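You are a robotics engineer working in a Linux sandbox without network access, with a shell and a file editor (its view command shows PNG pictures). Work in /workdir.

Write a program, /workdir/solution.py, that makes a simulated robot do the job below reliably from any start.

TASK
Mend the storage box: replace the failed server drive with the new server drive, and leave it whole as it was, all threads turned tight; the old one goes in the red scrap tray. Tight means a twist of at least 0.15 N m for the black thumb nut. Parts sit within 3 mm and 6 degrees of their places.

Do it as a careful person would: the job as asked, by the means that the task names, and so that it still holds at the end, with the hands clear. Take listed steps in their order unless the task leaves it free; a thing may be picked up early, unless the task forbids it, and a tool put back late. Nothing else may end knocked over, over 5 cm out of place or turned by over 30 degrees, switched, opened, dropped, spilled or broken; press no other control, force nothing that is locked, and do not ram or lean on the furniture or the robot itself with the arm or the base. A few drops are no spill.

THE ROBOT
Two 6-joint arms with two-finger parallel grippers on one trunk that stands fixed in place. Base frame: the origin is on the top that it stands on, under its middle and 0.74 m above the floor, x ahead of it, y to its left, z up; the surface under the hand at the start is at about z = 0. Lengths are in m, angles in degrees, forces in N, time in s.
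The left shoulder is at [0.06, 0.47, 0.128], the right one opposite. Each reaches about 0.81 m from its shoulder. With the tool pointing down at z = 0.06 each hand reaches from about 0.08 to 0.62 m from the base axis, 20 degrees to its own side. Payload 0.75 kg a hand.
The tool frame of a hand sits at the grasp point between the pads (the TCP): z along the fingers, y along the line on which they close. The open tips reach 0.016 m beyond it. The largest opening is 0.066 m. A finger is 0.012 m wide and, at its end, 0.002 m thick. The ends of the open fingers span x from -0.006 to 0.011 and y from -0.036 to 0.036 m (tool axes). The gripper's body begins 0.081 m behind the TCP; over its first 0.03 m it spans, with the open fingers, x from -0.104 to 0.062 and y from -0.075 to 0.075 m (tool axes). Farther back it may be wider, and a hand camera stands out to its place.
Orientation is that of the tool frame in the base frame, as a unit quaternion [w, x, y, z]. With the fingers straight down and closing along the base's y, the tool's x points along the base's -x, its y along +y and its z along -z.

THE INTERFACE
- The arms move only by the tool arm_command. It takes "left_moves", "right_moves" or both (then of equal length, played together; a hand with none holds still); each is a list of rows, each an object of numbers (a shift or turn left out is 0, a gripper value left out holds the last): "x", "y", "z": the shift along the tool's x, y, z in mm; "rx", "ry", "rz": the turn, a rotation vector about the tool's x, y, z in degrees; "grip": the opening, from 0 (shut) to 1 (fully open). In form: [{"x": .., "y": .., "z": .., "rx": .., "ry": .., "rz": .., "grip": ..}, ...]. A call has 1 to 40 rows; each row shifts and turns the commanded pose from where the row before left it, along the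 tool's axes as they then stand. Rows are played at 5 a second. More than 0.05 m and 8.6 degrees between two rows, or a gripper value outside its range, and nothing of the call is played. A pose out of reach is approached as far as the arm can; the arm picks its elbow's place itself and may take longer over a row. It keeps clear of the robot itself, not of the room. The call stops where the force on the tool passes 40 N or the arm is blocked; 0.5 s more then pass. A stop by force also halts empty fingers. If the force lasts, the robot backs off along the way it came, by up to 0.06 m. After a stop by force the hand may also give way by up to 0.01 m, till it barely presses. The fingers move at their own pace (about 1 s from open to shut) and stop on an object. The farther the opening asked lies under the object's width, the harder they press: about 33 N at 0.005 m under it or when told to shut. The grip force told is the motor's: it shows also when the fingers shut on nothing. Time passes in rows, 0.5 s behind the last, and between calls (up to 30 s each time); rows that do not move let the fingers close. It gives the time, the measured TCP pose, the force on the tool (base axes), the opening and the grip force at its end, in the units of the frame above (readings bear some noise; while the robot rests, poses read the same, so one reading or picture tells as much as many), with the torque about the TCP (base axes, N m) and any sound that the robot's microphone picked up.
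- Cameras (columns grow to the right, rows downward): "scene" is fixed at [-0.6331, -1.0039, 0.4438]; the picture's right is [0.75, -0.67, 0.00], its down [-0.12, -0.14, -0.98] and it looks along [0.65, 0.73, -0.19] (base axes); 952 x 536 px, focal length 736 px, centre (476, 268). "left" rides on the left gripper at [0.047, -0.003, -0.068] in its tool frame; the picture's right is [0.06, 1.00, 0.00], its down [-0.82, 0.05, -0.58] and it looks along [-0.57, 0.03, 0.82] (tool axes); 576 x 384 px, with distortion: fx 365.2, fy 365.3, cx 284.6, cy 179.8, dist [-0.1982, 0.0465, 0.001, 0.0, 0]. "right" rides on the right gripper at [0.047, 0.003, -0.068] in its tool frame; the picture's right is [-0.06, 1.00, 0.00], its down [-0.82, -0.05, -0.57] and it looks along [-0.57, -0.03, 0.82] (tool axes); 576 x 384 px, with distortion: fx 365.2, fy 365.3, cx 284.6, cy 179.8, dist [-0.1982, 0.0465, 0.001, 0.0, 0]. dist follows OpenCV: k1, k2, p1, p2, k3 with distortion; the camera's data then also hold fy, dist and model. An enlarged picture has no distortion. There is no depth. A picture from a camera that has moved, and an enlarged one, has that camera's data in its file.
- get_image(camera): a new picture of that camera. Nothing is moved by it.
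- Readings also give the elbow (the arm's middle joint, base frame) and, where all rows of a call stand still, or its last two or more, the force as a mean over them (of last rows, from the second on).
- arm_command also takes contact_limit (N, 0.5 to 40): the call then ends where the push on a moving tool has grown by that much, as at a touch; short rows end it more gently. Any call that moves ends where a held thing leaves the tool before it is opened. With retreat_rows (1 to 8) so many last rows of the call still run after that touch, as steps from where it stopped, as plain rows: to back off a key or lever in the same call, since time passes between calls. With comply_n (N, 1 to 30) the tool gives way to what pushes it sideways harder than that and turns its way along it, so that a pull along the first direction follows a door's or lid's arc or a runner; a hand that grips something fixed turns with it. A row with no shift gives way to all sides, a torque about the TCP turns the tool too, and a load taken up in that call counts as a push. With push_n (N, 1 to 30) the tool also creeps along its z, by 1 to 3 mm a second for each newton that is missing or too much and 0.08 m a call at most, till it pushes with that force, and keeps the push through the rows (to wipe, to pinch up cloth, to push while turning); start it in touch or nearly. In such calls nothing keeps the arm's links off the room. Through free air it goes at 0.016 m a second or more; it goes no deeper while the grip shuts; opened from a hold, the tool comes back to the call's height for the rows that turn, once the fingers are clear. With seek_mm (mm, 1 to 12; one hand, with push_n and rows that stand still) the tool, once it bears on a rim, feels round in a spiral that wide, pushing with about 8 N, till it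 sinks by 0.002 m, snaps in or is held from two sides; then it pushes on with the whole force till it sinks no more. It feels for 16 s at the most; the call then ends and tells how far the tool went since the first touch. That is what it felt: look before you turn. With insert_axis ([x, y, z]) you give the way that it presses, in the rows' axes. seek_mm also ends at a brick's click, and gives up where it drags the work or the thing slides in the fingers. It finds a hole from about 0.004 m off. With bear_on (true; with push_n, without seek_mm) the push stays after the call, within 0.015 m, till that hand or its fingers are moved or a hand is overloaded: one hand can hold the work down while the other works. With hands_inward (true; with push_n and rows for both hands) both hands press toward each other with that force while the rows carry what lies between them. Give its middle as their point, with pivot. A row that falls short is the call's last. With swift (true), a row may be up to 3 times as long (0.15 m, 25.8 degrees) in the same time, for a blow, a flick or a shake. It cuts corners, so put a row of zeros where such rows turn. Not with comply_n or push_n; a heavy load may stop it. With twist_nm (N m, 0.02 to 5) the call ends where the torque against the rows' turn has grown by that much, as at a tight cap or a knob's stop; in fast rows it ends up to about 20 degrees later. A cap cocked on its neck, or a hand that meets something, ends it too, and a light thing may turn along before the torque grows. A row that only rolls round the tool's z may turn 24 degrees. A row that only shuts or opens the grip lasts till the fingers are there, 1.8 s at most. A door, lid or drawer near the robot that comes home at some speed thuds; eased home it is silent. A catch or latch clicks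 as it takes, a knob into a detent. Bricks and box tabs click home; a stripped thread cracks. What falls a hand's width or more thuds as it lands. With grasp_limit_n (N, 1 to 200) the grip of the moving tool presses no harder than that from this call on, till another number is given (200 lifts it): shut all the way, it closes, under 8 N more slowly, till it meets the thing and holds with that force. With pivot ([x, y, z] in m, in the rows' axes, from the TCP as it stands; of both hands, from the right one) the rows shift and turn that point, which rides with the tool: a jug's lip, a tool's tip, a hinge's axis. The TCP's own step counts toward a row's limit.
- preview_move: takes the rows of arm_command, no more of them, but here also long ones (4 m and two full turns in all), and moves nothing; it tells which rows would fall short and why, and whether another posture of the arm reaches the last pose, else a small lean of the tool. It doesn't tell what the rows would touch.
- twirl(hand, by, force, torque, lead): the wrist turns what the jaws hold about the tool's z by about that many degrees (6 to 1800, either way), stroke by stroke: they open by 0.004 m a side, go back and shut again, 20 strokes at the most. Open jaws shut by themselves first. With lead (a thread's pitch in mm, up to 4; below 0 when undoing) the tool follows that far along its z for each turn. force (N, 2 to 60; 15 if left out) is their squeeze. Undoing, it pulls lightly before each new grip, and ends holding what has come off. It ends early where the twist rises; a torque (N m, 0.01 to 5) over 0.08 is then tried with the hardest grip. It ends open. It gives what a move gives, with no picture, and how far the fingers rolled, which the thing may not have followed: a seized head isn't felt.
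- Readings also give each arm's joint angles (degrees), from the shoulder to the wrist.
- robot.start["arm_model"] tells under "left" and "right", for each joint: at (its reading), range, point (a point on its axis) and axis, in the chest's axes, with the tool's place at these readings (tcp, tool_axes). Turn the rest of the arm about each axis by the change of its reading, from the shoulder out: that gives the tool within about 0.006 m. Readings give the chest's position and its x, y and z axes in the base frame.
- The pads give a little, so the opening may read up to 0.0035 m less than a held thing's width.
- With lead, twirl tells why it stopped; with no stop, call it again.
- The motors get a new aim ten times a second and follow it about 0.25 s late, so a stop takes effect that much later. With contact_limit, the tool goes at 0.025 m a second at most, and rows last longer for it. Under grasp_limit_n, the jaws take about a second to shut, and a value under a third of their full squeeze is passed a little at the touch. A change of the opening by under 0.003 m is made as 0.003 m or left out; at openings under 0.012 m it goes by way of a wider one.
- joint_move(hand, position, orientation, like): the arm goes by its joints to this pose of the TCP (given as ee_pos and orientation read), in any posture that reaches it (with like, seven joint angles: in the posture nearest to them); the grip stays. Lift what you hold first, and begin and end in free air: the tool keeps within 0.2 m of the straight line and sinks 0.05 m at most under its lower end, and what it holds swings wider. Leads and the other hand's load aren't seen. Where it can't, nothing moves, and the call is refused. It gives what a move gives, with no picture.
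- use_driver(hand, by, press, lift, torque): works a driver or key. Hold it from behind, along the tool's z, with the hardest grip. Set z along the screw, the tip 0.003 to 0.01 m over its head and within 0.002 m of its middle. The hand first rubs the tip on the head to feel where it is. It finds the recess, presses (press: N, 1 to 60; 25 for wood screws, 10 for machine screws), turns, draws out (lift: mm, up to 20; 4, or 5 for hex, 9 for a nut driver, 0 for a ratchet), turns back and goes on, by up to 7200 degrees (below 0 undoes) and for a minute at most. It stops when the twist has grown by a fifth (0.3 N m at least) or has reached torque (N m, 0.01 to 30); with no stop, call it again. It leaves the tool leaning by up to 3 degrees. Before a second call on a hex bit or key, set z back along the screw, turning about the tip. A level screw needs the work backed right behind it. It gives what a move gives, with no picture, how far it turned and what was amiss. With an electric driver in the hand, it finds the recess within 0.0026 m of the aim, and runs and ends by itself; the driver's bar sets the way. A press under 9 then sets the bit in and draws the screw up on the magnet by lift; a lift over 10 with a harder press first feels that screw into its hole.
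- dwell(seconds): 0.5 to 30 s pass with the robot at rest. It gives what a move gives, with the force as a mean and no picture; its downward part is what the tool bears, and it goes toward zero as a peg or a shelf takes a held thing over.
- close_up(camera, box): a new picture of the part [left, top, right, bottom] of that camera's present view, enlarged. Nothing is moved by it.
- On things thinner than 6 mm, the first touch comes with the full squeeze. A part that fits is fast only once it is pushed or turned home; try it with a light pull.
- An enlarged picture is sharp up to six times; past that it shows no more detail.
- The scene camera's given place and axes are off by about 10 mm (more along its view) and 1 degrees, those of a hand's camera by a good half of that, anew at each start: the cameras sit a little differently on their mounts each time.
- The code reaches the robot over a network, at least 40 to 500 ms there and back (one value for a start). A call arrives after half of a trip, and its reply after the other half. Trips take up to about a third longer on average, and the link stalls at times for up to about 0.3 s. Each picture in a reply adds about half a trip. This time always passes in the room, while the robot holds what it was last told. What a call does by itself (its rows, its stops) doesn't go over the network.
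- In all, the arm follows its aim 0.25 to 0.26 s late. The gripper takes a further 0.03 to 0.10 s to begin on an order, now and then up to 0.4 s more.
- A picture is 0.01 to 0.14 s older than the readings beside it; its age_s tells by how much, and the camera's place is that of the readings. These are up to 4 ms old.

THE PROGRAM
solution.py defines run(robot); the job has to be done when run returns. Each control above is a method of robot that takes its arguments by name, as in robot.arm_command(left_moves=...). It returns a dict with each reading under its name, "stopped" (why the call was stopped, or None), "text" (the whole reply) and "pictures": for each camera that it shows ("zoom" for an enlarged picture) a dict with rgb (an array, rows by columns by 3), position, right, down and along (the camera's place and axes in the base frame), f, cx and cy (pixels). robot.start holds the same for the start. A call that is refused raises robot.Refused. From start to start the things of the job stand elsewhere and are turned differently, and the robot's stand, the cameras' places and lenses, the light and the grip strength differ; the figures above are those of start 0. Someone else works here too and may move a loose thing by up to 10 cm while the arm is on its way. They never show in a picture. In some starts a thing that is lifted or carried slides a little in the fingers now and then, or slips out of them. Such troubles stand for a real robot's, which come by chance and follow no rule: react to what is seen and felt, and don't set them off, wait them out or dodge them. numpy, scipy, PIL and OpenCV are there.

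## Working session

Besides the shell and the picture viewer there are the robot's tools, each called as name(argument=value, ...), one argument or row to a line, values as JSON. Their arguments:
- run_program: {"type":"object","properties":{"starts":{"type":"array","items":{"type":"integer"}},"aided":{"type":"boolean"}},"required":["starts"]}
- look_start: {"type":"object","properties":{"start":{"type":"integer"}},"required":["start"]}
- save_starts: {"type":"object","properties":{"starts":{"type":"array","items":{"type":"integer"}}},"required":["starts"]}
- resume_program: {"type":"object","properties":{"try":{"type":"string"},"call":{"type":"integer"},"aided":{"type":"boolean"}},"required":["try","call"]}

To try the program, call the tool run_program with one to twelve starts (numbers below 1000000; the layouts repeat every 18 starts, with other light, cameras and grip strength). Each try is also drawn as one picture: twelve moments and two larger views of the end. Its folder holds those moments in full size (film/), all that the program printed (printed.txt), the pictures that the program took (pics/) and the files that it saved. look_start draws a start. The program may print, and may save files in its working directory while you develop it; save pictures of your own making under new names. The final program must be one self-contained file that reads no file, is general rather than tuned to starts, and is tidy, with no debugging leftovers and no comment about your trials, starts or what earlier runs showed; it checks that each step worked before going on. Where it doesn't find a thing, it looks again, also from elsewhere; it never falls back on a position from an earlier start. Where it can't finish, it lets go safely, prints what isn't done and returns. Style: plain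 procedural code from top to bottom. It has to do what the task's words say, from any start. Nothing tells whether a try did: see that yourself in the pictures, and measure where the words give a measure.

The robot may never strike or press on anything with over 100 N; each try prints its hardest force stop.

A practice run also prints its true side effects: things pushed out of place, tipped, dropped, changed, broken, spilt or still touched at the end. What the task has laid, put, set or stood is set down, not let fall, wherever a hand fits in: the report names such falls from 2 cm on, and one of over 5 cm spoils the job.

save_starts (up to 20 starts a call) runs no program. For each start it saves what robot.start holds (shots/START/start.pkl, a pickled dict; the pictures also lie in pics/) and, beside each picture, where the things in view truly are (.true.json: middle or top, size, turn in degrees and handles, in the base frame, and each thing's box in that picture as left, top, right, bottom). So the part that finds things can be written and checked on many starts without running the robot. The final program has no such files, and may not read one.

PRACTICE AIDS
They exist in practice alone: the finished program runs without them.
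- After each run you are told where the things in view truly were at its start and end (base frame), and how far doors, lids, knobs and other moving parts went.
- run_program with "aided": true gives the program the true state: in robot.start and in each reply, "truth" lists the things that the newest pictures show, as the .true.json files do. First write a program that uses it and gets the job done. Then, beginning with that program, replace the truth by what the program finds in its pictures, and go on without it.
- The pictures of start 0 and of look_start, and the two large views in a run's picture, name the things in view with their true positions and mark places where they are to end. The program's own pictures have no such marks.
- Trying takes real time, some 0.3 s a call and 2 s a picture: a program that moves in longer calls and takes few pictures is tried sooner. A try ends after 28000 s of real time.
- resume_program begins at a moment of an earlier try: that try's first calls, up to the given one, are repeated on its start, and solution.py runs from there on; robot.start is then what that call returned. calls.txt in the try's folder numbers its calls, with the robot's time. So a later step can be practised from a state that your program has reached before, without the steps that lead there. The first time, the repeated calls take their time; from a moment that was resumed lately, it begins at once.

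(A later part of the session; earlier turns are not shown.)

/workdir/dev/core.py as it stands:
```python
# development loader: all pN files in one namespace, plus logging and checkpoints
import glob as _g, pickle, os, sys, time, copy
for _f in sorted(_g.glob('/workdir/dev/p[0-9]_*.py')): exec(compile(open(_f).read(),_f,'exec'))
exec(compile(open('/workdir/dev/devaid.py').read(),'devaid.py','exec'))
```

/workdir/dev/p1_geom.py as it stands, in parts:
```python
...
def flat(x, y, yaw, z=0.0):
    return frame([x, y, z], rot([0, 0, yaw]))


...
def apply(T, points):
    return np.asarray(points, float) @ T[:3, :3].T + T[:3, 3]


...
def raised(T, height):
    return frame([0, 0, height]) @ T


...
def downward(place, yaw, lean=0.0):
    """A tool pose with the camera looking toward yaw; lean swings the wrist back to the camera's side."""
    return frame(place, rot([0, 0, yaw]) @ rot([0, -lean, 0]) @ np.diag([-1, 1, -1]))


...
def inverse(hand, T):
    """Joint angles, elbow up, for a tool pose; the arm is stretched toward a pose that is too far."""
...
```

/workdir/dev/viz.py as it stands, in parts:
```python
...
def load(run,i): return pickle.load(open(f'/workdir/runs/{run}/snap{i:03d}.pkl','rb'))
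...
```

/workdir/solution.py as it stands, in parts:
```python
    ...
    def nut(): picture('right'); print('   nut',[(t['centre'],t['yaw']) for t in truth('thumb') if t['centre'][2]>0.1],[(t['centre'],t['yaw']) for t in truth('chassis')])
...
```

```bash
cd /workdir
cd dev && cat > layouts.py <<'E'
import json,glob
from core import *
def layout(k):
    L={}
    for kk in (k,k+18):
        for f in glob.glob('/workdir/shots/%d/pics/*.true.json'%kk):
            d=json.load(open(f)); d=d if isinstance(d,list) else d.get('things',d)
            for t in d:
                if 'centre' in t: L.setdefault(t['name'],t)
    return L
E
cat > t_reach.py <<'E'
from layouts import *
import pickle
st=pickle.load(open('/workdir/shots/0/start.pkl','rb')); print([(j['range']) for j in st['arm_model']['left']['joints']] if 'joints' in st['arm_model']['left'] else st['arm_model']['left'])
def mg(h,T):
    q=inverse(h,T); return min((q-JOINT_LOW).min(),(JOINT_HIGH-q).min())
P=lambda t:flat(*t['centre'][:2],t['yaw'])
for k in range(18):
    L=layout(k); B=P(L['storage box chassis']); Tr=P(L['red scrap tray']); N=raised(P(L['new server drive']),0.004); lf=L['leaflet']
    out=[]
    for b in range(4):
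        D=B@SEAT['drive %d'%b]; best=None
        for lean in (0,10,20,30,40,50):
            for h in SIDE:
                for flip in (90,-90):
                  for sg in (1,-1):
                    G=downward([0,0,0.098],flip,lean*sg)
                    m=min(mg(h,D@G),mg(h,raised(D@G,0.108)))
                    if m<2: continue
                    m2=max(min(mg(h,raised(T,0.004)),mg(h,raised(T,0.045))) for x in(-.04,0,.04) for y in(-.04,0,.04) for a in range(0,360,30) for T in [Tr@flat(x,y,a)@G])
                    if m2>=2 and (best is None or min(m,m2)>best[0]): best=(min(m,m2),h[0],lean*sg)
            if best: break
        new=None
        for lean in (0,10,20,30,40):
            for h in SIDE:
                for flip in (90,-90):
                  for sg in (1,-1):
                    G=downward([0,0,0.098],flip,lean*sg)
                    m=min(mg(h,D@G),mg(h,raised(D@G,0.108)),mg(h,N@G),mg(h,raised(N@G,0.05)))
                    if m>2 and (new is None or m>new[0]): new=(m,h[0],lean*sg)
            if new: break
        out.append('%s|%s'%tuple('%s%d(%.0f)'%(x[1],x[2],x[0]) if x else '---' for x in (best,new)))
    nuts=[max((mg(h,downward(apply(B,[x,0,0.195]),-SIDE[h]*70)),h[0]) for h in SIDE) for x in(-.09,.09)]
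    F=P(lf); c=apply(inv(F),B[:3,3]); d=np.linalg.norm(np.maximum(np.abs(c[:2])-np.array(lf['size'][:2])/2,0)); c=apply(inv(F),N[:3,3]); d2=np.linalg.norm(np.maximum(np.abs(c[:2])-np.array(lf['size'][:2])/2,0))
    print(k,out,['%s%.0f'%(h,m) for m,h in nuts],'leaflet',lf['centre'][:2],lf['yaw'],'box dist %.2f drive dist %.2f'%(d,d2))
E
python t_reach.py
```

```text
{'at': [49.67, 8.13, 0.01, 60.22, -0.01, 112.81, 49.38], 'range': [[-175.0, 175.0], [-104.0, 70.0], [0.0, 0.0], [2.0, 178.0], [-175.0, 175.0], [-105.0, 126.0], [-175.0, 175.0]], 'point': [[0.06, 0.47, -0.048], [0.06, 0.47, 0.0], [0.06, 0.47, 0.0], [0.1256, 0.3927, 0.2886], [0.2459, 0.251, 0.3624], [0.3061, 0.1801, 0.3993], [0.3047, 0.1818, 0.2946]], 'axis': [[0.0, 0.0, -1.0], [0.7623, 0.6472, 0.0], [0.0, 0.0, 0.0], [0.7623, 0.6472, 0.0], [-0.6015, 0.7086, -0.3689], [0.7623, 0.6472, 0.0002], [0.0129, -0.0155, 0.9998]], 'slides': [False, False, False, False, False, False, False], 'tcp': [0.3036, 0.1832, 0.1996], 'tool_axes': [[-0.9999, 0.0041, 0.0122], [0.0043, 0.9999, 0.0155], [-0.0121, 0.0155, -0.9998]]}
0 ['l0(21)|r20(7)', 'l0(22)|r0(10)', 'l0(22)|r0(22)', 'l0(7)|r0(24)'] ['l21', 'r26'] leaflet [0.457, -0.28] -93.0 box dist 0.23 drive dist 0.20
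1 ['l0(22)|r0(20)', 'l0(7)|r0(25)', 'r40(12)|r0(29)', 'r40(13)|r0(31)'] ['l26', 'r35'] leaflet [0.51, -0.297] -104.0 box dist 0.27 drive dist 0.26Traceback (most recent call last):
  File "/workdir/dev/t_reach.py", line 8, in <module>
    L=layout(k); B=P(L['storage box chassis']); Tr=P(L['red scrap tray']); N=raised(P(L['new server drive']),0.004); lf=L['leaflet']
                                                     ~^^^^^^^^^^^^^^^^^^
KeyError: 'red scrap tray'
```

```bash
cd /workdir; wc -l dev/*.py; nproc; free -g
```

```text
    4 dev/core.py
   38 dev/ctl.py
   63 dev/devaid.py
  138 dev/fit.py
   55 dev/kin.py
   10 dev/layouts.py
  128 dev/p1_geom.py
   59 dev/p2_model.py
  210 dev/p3_see.py
  132 dev/p4_filter.py
  151 dev/p5_move.py
   10 dev/plot.py
   15 dev/r_bridge.py
   25 dev/rb.py
   39 dev/refine.py
   12 dev/sh.py
   34 dev/t_err.py
   44 dev/t_finger.py
   50 dev/t_hood.py
   18 dev/t_k.py
   34 dev/t_reach.py
   33 dev/viz.py
   36 dev/x1.py
 1338 total
2
               total        used        free      shared  buff/cache   available
Mem:               3           0           3           0           0           3
Swap:              0           0           0
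```

```bash
cd /workdir/dev; cat p1_geom.py p2_model.py
```

```text
"""Replace the failed drive of the storage box and put the box together again.

The hand cameras do all the finding. Every picture is matched against edge models of the parts, and a
Kalman filter keeps both the places of the parts and the errors of the arms' readings up to date.
Lengths are in metres and angles in degrees; small offsets are six numbers in millimetres and degrees.
"""
import itertools

import cv2
import numpy as np
from scipy.spatial.transform import Rotation

SIDE = {"left": 1, "right": -1}
OTHER = {"left": "right", "right": "left"}
UPPER_ARM, FOREARM, HAND, ELBOW_BEND = 0.30594, 0.3, 0.1998, 11.31
JOINT_LOW = np.array([-100, -95, 27, -150, 12, -171])
JOINT_HIGH = np.array([100, 66, 165, 150, 122, 171])
ORIGIN = np.zeros(3)

S = {}  # all that the program knows during a run


class Trouble(Exception):
    """A step could not be done."""


# ---------------------------------------------------------------- geometry

def rot(vector):
    return cv2.Rodrigues(np.radians(np.asarray(vector, float)))[0]


def rotvec(R):
    return Rotation.from_matrix(R).as_rotvec(degrees=True)


def frame(place=ORIGIN, R=None):
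    T = np.eye(4)
    T[:3, 3] = place
    if R is not None:
        T[:3, :3] = R
    return T


def flat(x, y, yaw, z=0.0):
    return frame([x, y, z], rot([0, 0, yaw]))


def inv(T):
    return frame(-T[:3, :3].T @ T[:3, 3], T[:3, :3].T)


def apply(T, points):
    return np.asarray(points, float) @ T[:3, :3].T + T[:3, 3]


def unit(v):
    return v / (np.linalg.norm(v, axis=-1, keepdims=True) + 1e-12)


def heading(T):
    return np.degrees(np.arctan2(T[1, 0], T[0, 0]))


def raised(T, height):
    return frame([0, 0, height]) @ T


def gap(A, B):
    """How far A lies from B, in base axes."""
    return np.r_[(A[:3, 3] - B[:3, 3]) * 1000, rotvec(A[:3, :3] @ B[:3, :3].T)]


def nudge(x, centre=ORIGIN):
    """The small motion x, turning about centre."""
    R = rot(x[3:])
    return frame(centre - R @ centre + np.asarray(x[:3]) / 1000, R)


def offset(A, B, centre=ORIGIN):
    """The nudge that takes A to B, in A's axes."""
    M = inv(A) @ B
    return np.r_[(apply(M, centre) - centre) * 1000, rotvec(M[:3, :3])]


def between(A, B, share):
    turn = rotvec(A[:3, :3].T @ B[:3, :3])
    return frame(A[:3, 3] + share * (B[:3, 3] - A[:3, 3]), A[:3, :3] @ rot(share * turn))


def downward(place, yaw, lean=0.0):
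    """A tool pose with the camera looking toward yaw; lean swings the wrist back to the camera's side."""
    return frame(place, rot([0, 0, yaw]) @ rot([0, -lean, 0]) @ np.diag([-1, 1, -1]))


def shoulder(hand):
    return np.array([0.06, 0.47 * SIDE[hand], 0.128])


def forward(hand, q):
    s = SIDE[hand]
    R = rot([0, 0, -s * q[0]])
    p = shoulder(hand) + R @ rot([0, q[1] + ELBOW_BEND, 0]) @ [0, 0, UPPER_ARM]
    R = R @ rot([0, q[1] + q[2], 0])
    p = p + R @ [0, 0, FOREARM]
    R = R @ rot([0, 0, -s * q[3]]) @ rot([0, q[4], 0]) @ rot([0, 0, -s * q[5]])
    return frame(p + R @ [0, 0, HAND], R)


def inverse(hand, T):
    """Joint angles, elbow up, for a tool pose; the arm is stretched toward a pose that is too far."""
    s = SIDE[hand]
    w = T[:3, 3] - HAND * T[:3, 2] - shoulder(hand)
    d = np.clip(np.linalg.norm(w), 0.05, UPPER_ARM + FOREARM - 1e-5)
    base = -s * np.degrees(np.arctan2(w[1], w[0]))
    slope = np.degrees(np.arctan2(np.hypot(w[0], w[1]), w[2]))
    upper = slope - np.degrees(np.arccos((UPPER_ARM**2 + d * d - FOREARM**2) / (2 * UPPER_ARM * d)))
    fore = slope + np.degrees(np.arccos((FOREARM**2 + d * d - UPPER_ARM**2) / (2 * FOREARM * d)))
    M = (rot([0, 0, -s * base]) @ rot([0, fore, 0])).T @ T[:3, :3]
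    wrist = np.degrees([-s * np.arctan2(M[1, 2], M[0, 2]), np.arccos(np.clip(M[2, 2], -1, 1)),
                        -s * np.arctan2(M[2, 1], -M[2, 0])])
    return np.r_[base, upper - ELBOW_BEND, fore - upper + ELBOW_BEND, wrist]


def joint_jacobian(hand, q):
    T = forward(hand, q)
    return np.array([gap(forward(hand, q + e), T) * 100 for e in np.eye(6) * 0.01]).T


# ---------------------------------------------------------------- models of the parts, in millimetres
# The box's frame: x along it, to the right for one who faces its front; y to its back; z up from the table.

BLACK, DARK, MIDDLE, TABLE, LIGHT = 0.0, 0.1, 0.45, 0.6, 0.9
FINGER = np.array([[15.1, 26.3, -28], [8.6, -0.23, 15], [-2.7, 0.33, 16.4], [-16.7, 3.43, -33]]) / 1000
KNUCKLE = np.array([[-24, 5, -58], [-10, 60, -60], [22, 60, -50], [22, 45, -28]]) / 1000
FIT_FLOOR = np.array([0.15, 0.15, 0.15, 0.08, 0.08, 0.08])
ROD = 0.09


def box(x0, x1, y0, y1, z0, z1, tone):
    return "box", np.array([min(x0, x1), min(y0, y1), z0, max(x0, x1), max(y0, y1), z1]) / 1000, tone


def cylinder(x, y, radius, z0, z1, tone):
    return "cylinder", np.array([x, y, radius, z0, z1]) / 1000, tone


def disc(x, y, radius, z, tone):
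    return "disc", np.array([x, y, radius, z - 0.02, z + 0.02]) / 1000, tone


def shifted(solids, T):
    """The solids of a part that sits squarely at T."""
    moved = []
    for kind, g, tone in solids:
        if kind == "box":
            corners = apply(frame(T[:3, 3], np.round(T[:3, :3])), g.reshape(2, 3))
            moved.append((kind, np.r_[corners.min(0), corners.max(0)], tone))
        else:
            moved.append((kind, np.r_[apply(T, [g[0], g[1], 0])[:2], g[2], g[3:] + T[2, 3]], tone))
    return moved


BOTH = (1, -1)
NUT = [cylinder(0, 0, 11.9, 0, 15, DARK), disc(0, 0, 2.6, 15, BLACK)]
DRIVE = [box(-7.5, 7.5, -35, 35, 0, 100, DARK), box(-6.1, 6.1, -31, 31, 99.9, 100.05, 0.4)]
MODEL = {
    "chassis": [box(-109.8, 109.8, 49 * s, 51.7 * s, 0, 67.5, DARK) for s in BOTH]
               + [box(107.1 * s, 109.8 * s, -51.7, 51.7, 0, 67.5, DARK) for s in BOTH]
               + [box(-108, 108, -50, 50, 0, 5, DARK)] + [cylinder(90 * s, 0, 2.5, 5, 156.5, LIGHT) for s in BOTH],
    "hood": [box(-110, 110, -52, 52, 0, 83, LIGHT), box(-36, 36, -7, 7, 100, 112, DARK)]
            + [box(24 * s, 36 * s, -6.5, 6.5, 83, 100, DARK) for s in BOTH],
    "bridge": [box(-100, 100, -26, 26, 0, 3, LIGHT)] + [box(1.2 * s, 50.6 * s, -24.8, 24.8, 3, 17.5, DARK) for s in BOTH]
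              + [disc(26 * s, 0, 5.3, 17.6, LIGHT) for s in BOTH] + [cylinder(90 * s, 0, 7.9, 3, 18, 0.8) for s in BOTH],
    "bar": [box(-100, 100, -12, 12, 2, 14, MIDDLE)],
    "left nut": NUT,
    "right nut": NUT,
    "new drive": DRIVE,
    **{"drive %d" % k: DRIVE for k in range(4)},
}
SEAT = {"hood": frame([0, 0, 0.068]), "bridge": frame([0, 0, 0.130]), "bar": frame([0, 0, 0.116]),
        "left nut": frame([-ROD, 0, 0.151]), "right nut": frame([ROD, 0, 0.151]),
        **{"drive %d" % k: frame([0.036 * k - 0.054, 0, 0.016]) for k in range(4)}}

SLACK = np.array([0.04, 0.03, 0.04, 0.1, 0.07, 0.1])
STIFFNESS = np.array([0.75, 4.4, 3.6, 0.9, 1.9, 0.31])
FULL_OPENING = 0.066
```

```bash
cd /workdir/dev; cat p3_see.py p4_filter.py
```

```text
# ---------------------------------------------------------------- matching models to pictures

def project(pic, points):
    x, y = points[..., 0] / points[..., 2], points[..., 1] / points[..., 2]
    if pic.get("dist") is not None:
        k1, k2, p1, p2 = pic["dist"][:4]
        r2 = x * x + y * y
        g = 1 + k1 * r2 + k2 * r2 * r2
        x, y = x * g + 2 * p1 * x * y + p2 * (r2 + 2 * x * x), y * g + p1 * (r2 + 2 * y * y) + 2 * p2 * x * y
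    return np.stack([pic["f"] * x + pic["cx"], pic.get("fy", pic["f"]) * y + pic["cy"]], -1)


def in_view(pic, points, border=3):
    """The pixels of points given in camera axes, and which of them the picture shows."""
    ahead = (points[..., 2] > 0.02) & (np.hypot(points[..., 0], points[..., 1]) < 1.3 * points[..., 2])
    u = project(pic, np.where(ahead[..., None], points, [0, 0, 1.0]))
    size = np.array(pic["rgb"].shape[1::-1])
    seen = ahead & (u > border).all(-1) & (u < size - 1 - border).all(-1)
    u = np.clip(u, 0, size - 1)
    if "hidden" in pic:
        seen &= pic["hidden"][u[..., 1].astype(int), u[..., 0].astype(int)] == 0
    return u, seen


def cast(solids, eye, rays):
    """Where rays from eye first meet the solids, with the tone and the face that they meet."""
    reach, tone, face = np.full(len(rays), np.inf), np.full(len(rays), TABLE), np.full(len(rays), -1)
    rays = np.where(np.abs(rays) < 1e-9, 1e-9, rays)
    for kind, g, shade in solids:
        if kind == "box":
            a, b = (g[:3] - eye) / rays, (g[3:] - eye) / rays
            near = np.minimum(a, b)
            enter, leave, side = near.max(1), np.maximum(a, b).min(1), near.argmax(1)
        else:
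            e = eye[:2] - g[:2]
            square, along = rays[:, 0]**2 + rays[:, 1]**2, rays[:, :2] @ e
            root = along * along - square * (e @ e - g[2]**2)
            half = np.sqrt(np.maximum(root, 0))
            a, b = (g[3] - eye[2]) / rays[:, 2], (g[4] - eye[2]) / rays[:, 2]
            cap, wall = np.minimum(a, b), (-along - half) / square
            enter, side = np.maximum(cap, wall), np.where(cap > wall, 2, 3)
            leave = np.where(root > 0, np.minimum(np.maximum(a, b), (half - along) / square), -np.inf)
        hit = (enter < leave) & (enter > 0) & (enter < reach)
        reach[hit], tone[hit], face[hit] = enter[hit], shade, side[hit]
    return reach, tone, face


def outline(solids, eye, focal):
    """Points about five pixels apart along all edges of the solids, and their directions."""
    points, ways = [], []

    def count(middle, length, least):
        return int(np.clip(length * focal / max(np.linalg.norm(middle - eye), 0.04) / 5, least, 150))

    def add_line(p, q):
        n = count((p + q) / 2, np.linalg.norm(q - p), 1)
        points.append(p + np.outer((np.arange(n) + 0.5) / n, q - p))
        ways.append(np.tile(unit(q - p), (n, 1)))

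    for kind, g, _ in solids:
        if kind == "box":
            for a, i, j in itertools.product(range(3), (0, 3), (0, 3)):
                p = g[:3].copy()
                p[a - 1], p[a - 2] = g[(a - 1) % 3 + i], g[(a - 2) % 3 + j]
                add_line(p, p + np.eye(3)[a] * (g[a + 3] - g[a]))
            continue
        for z in g[3:] if kind == "cylinder" else g[4:]:
            t = np.linspace(0, 2 * np.pi, count(np.r_[g[:2], z], 8 * g[2], 10), endpoint=False)
            points.append(np.c_[g[0] + g[2] * np.cos(t), g[1] + g[2] * np.sin(t), 0 * t + z])
            ways.append(np.c_[-np.sin(t), np.cos(t), 0 * t])
        if kind == "cylinder":
            e = eye[:2] - g[:2]
            for s in (1, -1):
                t = np.arctan2(e[1], e[0]) + s * np.arccos(min(1, g[2] / np.linalg.norm(e)))
                flank = g[:2] + g[2] * np.array([np.cos(t), np.sin(t)])
                add_line(np.r_[flank, g[3]], np.r_[flank, g[4]])
    return np.vstack(points), np.vstack(ways)


def pixels(pic, T, points, ways):
    """The pixels of edge points, and the directions across the edges."""
    u = project(pic, apply(T, points))
    t = unit(project(pic, apply(T, points + 1e-4 * ways)) - u)
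    return u, np.c_[-t[:, 1], t[:, 0]]


def visible_edges(pic, solids, T, others):
    """The edge points that should show, with the sense of their contrast and their weight."""
    eye = inv(T)[:3, 3]
    points, ways = outline(solids, eye, pic["f"])
    seen = in_view(pic, apply(T, points))[1]
    points, ways = points[seen], ways[seen]
    Q = apply(T, points)
    across = np.c_[pixels(pic, T, points, ways)[1], 0 * Q[:, 0]] * Q[:, 2:] * 1.2 / pic["f"]
    rays = np.vstack([Q, Q - across, Q + across])
    reach, tone, face = cast(solids, eye, rays @ T[:3, :3])
    for more, pose in others:
        reach2, tone2, face2 = cast(more, inv(pose)[:3, 3], rays @ pose[:3, :3])
        hit = reach2 < reach
        reach[hit], tone[hit], face[hit] = reach2[hit], tone2[hit], face2[hit] + 10
    depth = (np.minimum(reach, 99).reshape(3, -1) - 1) * np.linalg.norm(Q, axis=1)
    contrast, face = np.diff(tone.reshape(3, -1)[1:], axis=0)[0], face.reshape(3, -1)
    keep = (depth[0] > -0.0003) & ((contrast != 0) | (face[1] != face[2]) | (np.abs(depth[1] - depth[2]) > 0.004))
    contrast = contrast[keep]
    return points[keep], ways[keep], np.sign(contrast) * (np.abs(contrast) > 0.33), np.where(contrast != 0, 1, 0.4)


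def edge_strength(pic, u, normals, sense, reach):
    """The strength of an edge at each half pixel along the normals."""
    if "channels" not in pic:
        r, g, b = cv2.split(cv2.GaussianBlur(pic["rgb"].astype(np.float32), (0, 0), 0.7))
        pic["channels"] = np.dstack([0.299 * r + 0.587 * g + 0.114 * b, g - (r + b) / 2, 0.7 * (r - b)])
    steps = np.arange(-reach - 1, reach + 1.01, 0.5)
    profile = 0
    for along in (-1.5, 0, 1.5):
        start = u + along * np.c_[normals[:, 1], -normals[:, 0]]
        xy = (start[:, None] + steps[None, :, None] * normals[:, None]).astype(np.float32)
        profile = profile + cv2.remap(pic["channels"], xy, None, cv2.INTER_CUBIC, borderMode=cv2.BORDER_REPLICATE) / 3
    slope = profile[:, 2:] - profile[:, :-2]
    return steps[1:-1], np.linalg.norm(slope, axis=2) * (slope[..., 0] * sense[:, None] >= 0)


def edge_candidates(pic, u, normals, sense, reach):
    """The places and the worth of the four strongest edges along each normal."""
    steps, strength = edge_strength(pic, u, normals, sense, reach)
    a, b, c = strength[:, :-2], strength[:, 1:-1], strength[:, 2:]
    peak = np.where((b > a) & (b >= c) & (b > 2.5), b, 0)
    place = steps[1:-1] + 0.25 * (a - c) / np.minimum(a - 2 * b + c, -1e-6)
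    best = np.argsort(-peak, axis=1)[:, :4]
    peak, place = np.take_along_axis(peak, best, 1), np.take_along_axis(place, best, 1)
    return np.where(peak > 0, place, 0), peak**2 / (peak**2 + 64)


def edge_jacobian(pic, T, points, normals, centre):
    u = project(pic, apply(T, points))
    moved = [project(pic, apply(T @ nudge(e, centre), points)) for e in np.eye(6) * 1e-3]
    return u, ((np.array(moved) - u) * normals).sum(2).T * 1e3


def coarse_match(pic, edges, T, centre, doubt):
    """Of many poses that the doubt allows, the one whose edges best meet those of the picture."""
    points, ways, sense, weight = edges
    u, normals = pixels(pic, T, points, ways)
    J = edge_jacobian(pic, T, points, normals, centre)[1] @ np.linalg.cholesky(doubt)
    _, spread, axes = np.linalg.svd(J / np.sqrt(len(J)), full_matrices=False)
    reach = int(min(4 * np.linalg.norm(spread) + 4, 90))
    steps, strength = edge_strength(pic, u, normals, sense, reach)
    strength = (strength**2 / (strength**2 + 150)).astype(np.float32)
    rng, rows = np.random.default_rng(0), np.arange(len(u))
    best, scatter = np.zeros((1, 6)), np.full(6, 1.3)
    for blur in np.geomspace(max(spread[0] / 4, 1.5), 1.2, 4):
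        smooth = cv2.GaussianBlur(strength, (int(blur * 6) * 2 + 1, 1), blur * 2) * weight[:, None]
        tries = np.vstack([best, best[rng.integers(len(best), size=2500)] + rng.normal(size=(2500, 6)) * scatter @ axes])
        column = np.clip(np.round((tries @ J.T - steps[0]) * 2).astype(int), 0, len(steps) - 1)
        worth = smooth[rows, column].sum(1) * (1 - 0.004 * (tries**2).sum(1))
        best, scatter = tries[np.argsort(-worth)[:25]], np.minimum(0.8, 1.2 * blur / (spread + 1e-6))
    return T @ nudge(np.linalg.cholesky(doubt) @ best[0], centre)


def match(pic, edges_at, expected, centre, doubt):
    """Fit a model's edges to a picture, starting from its expected pose in camera axes."""
    T, prior = expected, np.linalg.inv(doubt)
    edges = edges_at(T)
    if len(edges[0]) < 12:
        return None
    T = coarse_match(pic, edges, T, centre, doubt)
    for reach, width in ((8, 2.5), (4, 1.3), (3, 0.7)):
        points, ways, sense, weight = edges_at(T)
        if len(points) < 12:
            return None
        start, normals = pixels(pic, T, points, ways)
        places, worth = edge_candidates(pic, start, normals, sense, reach)
        for _ in range(5):
            u, J = edge_jacobian(pic, T, points, normals, centre)
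            miss = places - ((u - start) * normals).sum(1)[:, None]
            chance = worth * np.exp(-0.5 * (miss / width)**2)
            share = chance / (chance.sum(1, keepdims=True) + 0.15) * weight[:, None] / (6 * width**2)
            info, pull = (J.T * share.sum(1)) @ J, J.T @ (share * miss).sum(1)
            step = np.linalg.solve(info + prior, pull - prior @ offset(expected, T, centre))
            last, T = T, T @ nudge(step, centre)
    good = chance.max(1) > 0.15
    return {"pose": last, "info": info, "pull": pull, "score": (good * weight).sum() / weight.sum(),
            "count": (good * weight).sum(), "pixels": u, "good": good}


def finger_edges(pic, T, width):
    points, ways, sense = [], [], []
    for s in (1, -1):
        corners = FINGER * [1, s, 1] + [0, s * width / 2, 0]
        for p, q, shares in zip(corners, corners[1:], ((0.3, 0.95, 30), (0.2, 0.8, 8), (0.05, 0.95, 40))):
            points.append(p + np.outer(np.linspace(*shares), q - p))
            ways.append(np.tile(unit(q - p), (shares[2], 1)))
            sense.append(np.full(shares[2], s))
    points, ways, sense = np.vstack(points), np.vstack(ways), np.concatenate(sense)
    seen = in_view({k: v for k, v in pic.items() if k != "hidden"}, apply(T, points))[1]
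    return points[seen], ways[seen], sense[seen], np.ones(seen.sum())


def finger_mask(pic, T, width):
    mask = np.zeros(pic["rgb"].shape[:2], np.uint8)
    corners = np.vstack([FINGER, KNUCKLE, FINGER[:1]])
    rim = np.vstack([np.linspace(p, q, 12) for p, q in zip(corners, corners[1:])])
    for s in (1, -1):
        Q = apply(T, rim * [1, s, 1] + [0, s * width / 2, 0])
        Q[:, 2] = np.maximum(Q[:, 2], np.hypot(Q[:, 0], Q[:, 1]) / 1.5)
        cv2.fillPoly(mask, [np.round(project(pic, Q)).astype(np.int32)], 1)
    grow = 2 * int(pic["f"] / 73) + 1
    return cv2.dilate(mask, np.ones((grow, grow), np.uint8))


# ---------------------------------------------------------------- the filter
# Its blocks: for each arm the joints' offsets, their slack, their sag and the camera's mounting;
# for each part a nudge of its pose, which is given relative to its owner (a part, a hand or the table).

def add_block(name, spread, mean=0.0):
    """Start a block of the filter afresh."""
    if name not in S["block"]:
        S["block"][name] = np.arange(len(S["x"]), len(S["x"]) + 6)
        S["x"], S["P"] = np.pad(S["x"], (0, 6)), np.pad(S["P"], (0, 6))
    k = S["block"][name]
    S["P"][k], S["P"][:, k], S["x"][k] = 0, 0, mean
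    loosen(name, spread)


def loosen(name, spread):
    k = S["block"][name]
    S["P"][k, k] += np.square(spread)


def value(name):
    return S["x"][S["block"][name]]


def put(name, pose, spread, owner=None):
    """Enter a part at a pose relative to its owner."""
    add_block(name, spread)
    S["parts"][name] = {"pose": pose, "owner": owner}


def joint_error(hand, q):
    lever = np.sin(np.radians([0, q[1] + ELBOW_BEND, q[1] + q[2], 0, q[1] + q[2] + q[4], 0]))
    return value(hand + " offset") + value(hand + " slack") + value(hand + " sag") * lever


def where(name):
    """The believed pose of a part, of a hand, or of a hand's camera, in the base frame."""
    if name is None:
        return np.eye(4)
    if name in SIDE:
        q = S[name]["q"]
        return forward(name, q + joint_error(name, q))
    if name.endswith(" camera"):
        hand = name.split()[0]
        return where(hand) @ S[hand]["mount"] @ nudge(value(name))
    part = S["parts"][name]
    return where(part["owner"]) @ part["pose"] @ nudge(value(name))


def blocks_of(name):
    if name is None:
        return set()
    if name in SIDE:
        return {name + " offset", name + " slack", name + " sag"}
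    return {name} | blocks_of(name.split()[0] if name.endswith(" camera") else S["parts"][name]["owner"])


def relative(base, name, centre=ORIGIN):
    """The pose of name in base's axes, and its derivative by the filter's state."""
    T = inv(where(base)) @ where(name)
    J = np.zeros((6, len(S["x"])))
    for block in blocks_of(base) ^ blocks_of(name):
        for k in S["block"][block]:
            S["x"][k] += 1e-3
            J[:, k] = offset(T, inv(where(base)) @ where(name), centre) * 1e3
            S["x"][k] -= 1e-3
    return T, J


def absorb(base, name, centre, pose, info, pull=np.zeros(6)):
    """Take in a measurement of name in base's axes: a pose, its information and the fit's remaining pull."""
    before, P = S["x"].copy(), S["P"]
    for _ in range(3):
        T, J = relative(base, name, centre)
        gain = P @ J.T @ np.linalg.inv(np.eye(6) + info @ J @ P @ J.T)
        S["x"] = before + gain @ (pull + info @ (offset(T, pose, centre) + J @ (S["x"] - before)))
    P = P - gain @ info @ J @ P
    S["P"] = (P + P.T) / 2


def hand_to(name, owner, spread):
    """Give a part another owner, where it stands."""
    T, J = relative(owner, name)
    k = S["block"][name]
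    change = np.eye(len(S["x"]))
    change[k] = J
    S["P"], S["x"][k] = change @ S["P"] @ change.T, 0
    S["parts"][name] = {"pose": T, "owner": owner}
    loosen(name, spread)


def picture(hand, box=None):
    if box is None:
        pic = dict(S["robot"].get_image(camera=hand)["pictures"][hand])
    else:
        pic = dict(S["robot"].close_up(camera=hand, box=[int(b) for b in box])["pictures"]["zoom"])
    pic["hand"] = hand
    pic["hidden"] = finger_mask(pic, inv(where(hand + " camera")) @ where(hand), S[hand]["width"])
    return pic


def measure(pic, name, edges_at, centre, least):
    """Match a model and, if the picture bears it out, let the filter learn from it."""
    camera = pic["hand"] + " camera"
    T, J = relative(camera, name, centre)
    found = match(pic, edges_at, T, centre, 1.5 * J @ S["P"] @ J.T + np.diag(FIT_FLOOR**2 * 4))
    if found is None or found["score"] < least:
        return None
    soften = np.linalg.inv(np.eye(6) + found["info"] @ np.diag(FIT_FLOOR**2))
    absorb(camera, name, centre, found["pose"], soften @ found["info"], soften @ found["pull"])
    return found


def see_fingers(pic):
    hand = pic["hand"]
    found = measure(pic, hand, lambda T: finger_edges(pic, T, S[hand]["width"]), ORIGIN, 0.6)
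    pic["hidden"] = finger_mask(pic, inv(where(hand + " camera")) @ where(hand), S[hand]["width"])
    return found


def see(pic, name, along=(), least=0.55):
    """Find a part in a picture; the parts named in along count as fixed to it."""
    eye = inv(where(pic["hand"] + " camera"))
    solids = list(MODEL[name])
    for part in along:
        solids += shifted(MODEL[part], inv(where(name)) @ where(part))
    others = [(MODEL[n], eye @ where(n)) for n in S["parts"] if n != name and n not in along]
    points = visible_edges(pic, solids, eye @ where(name), others)[0]
    if len(points) < 12:
        return None
    return measure(pic, name, lambda T: visible_edges(pic, solids, T, others), points.mean(0), least)
```

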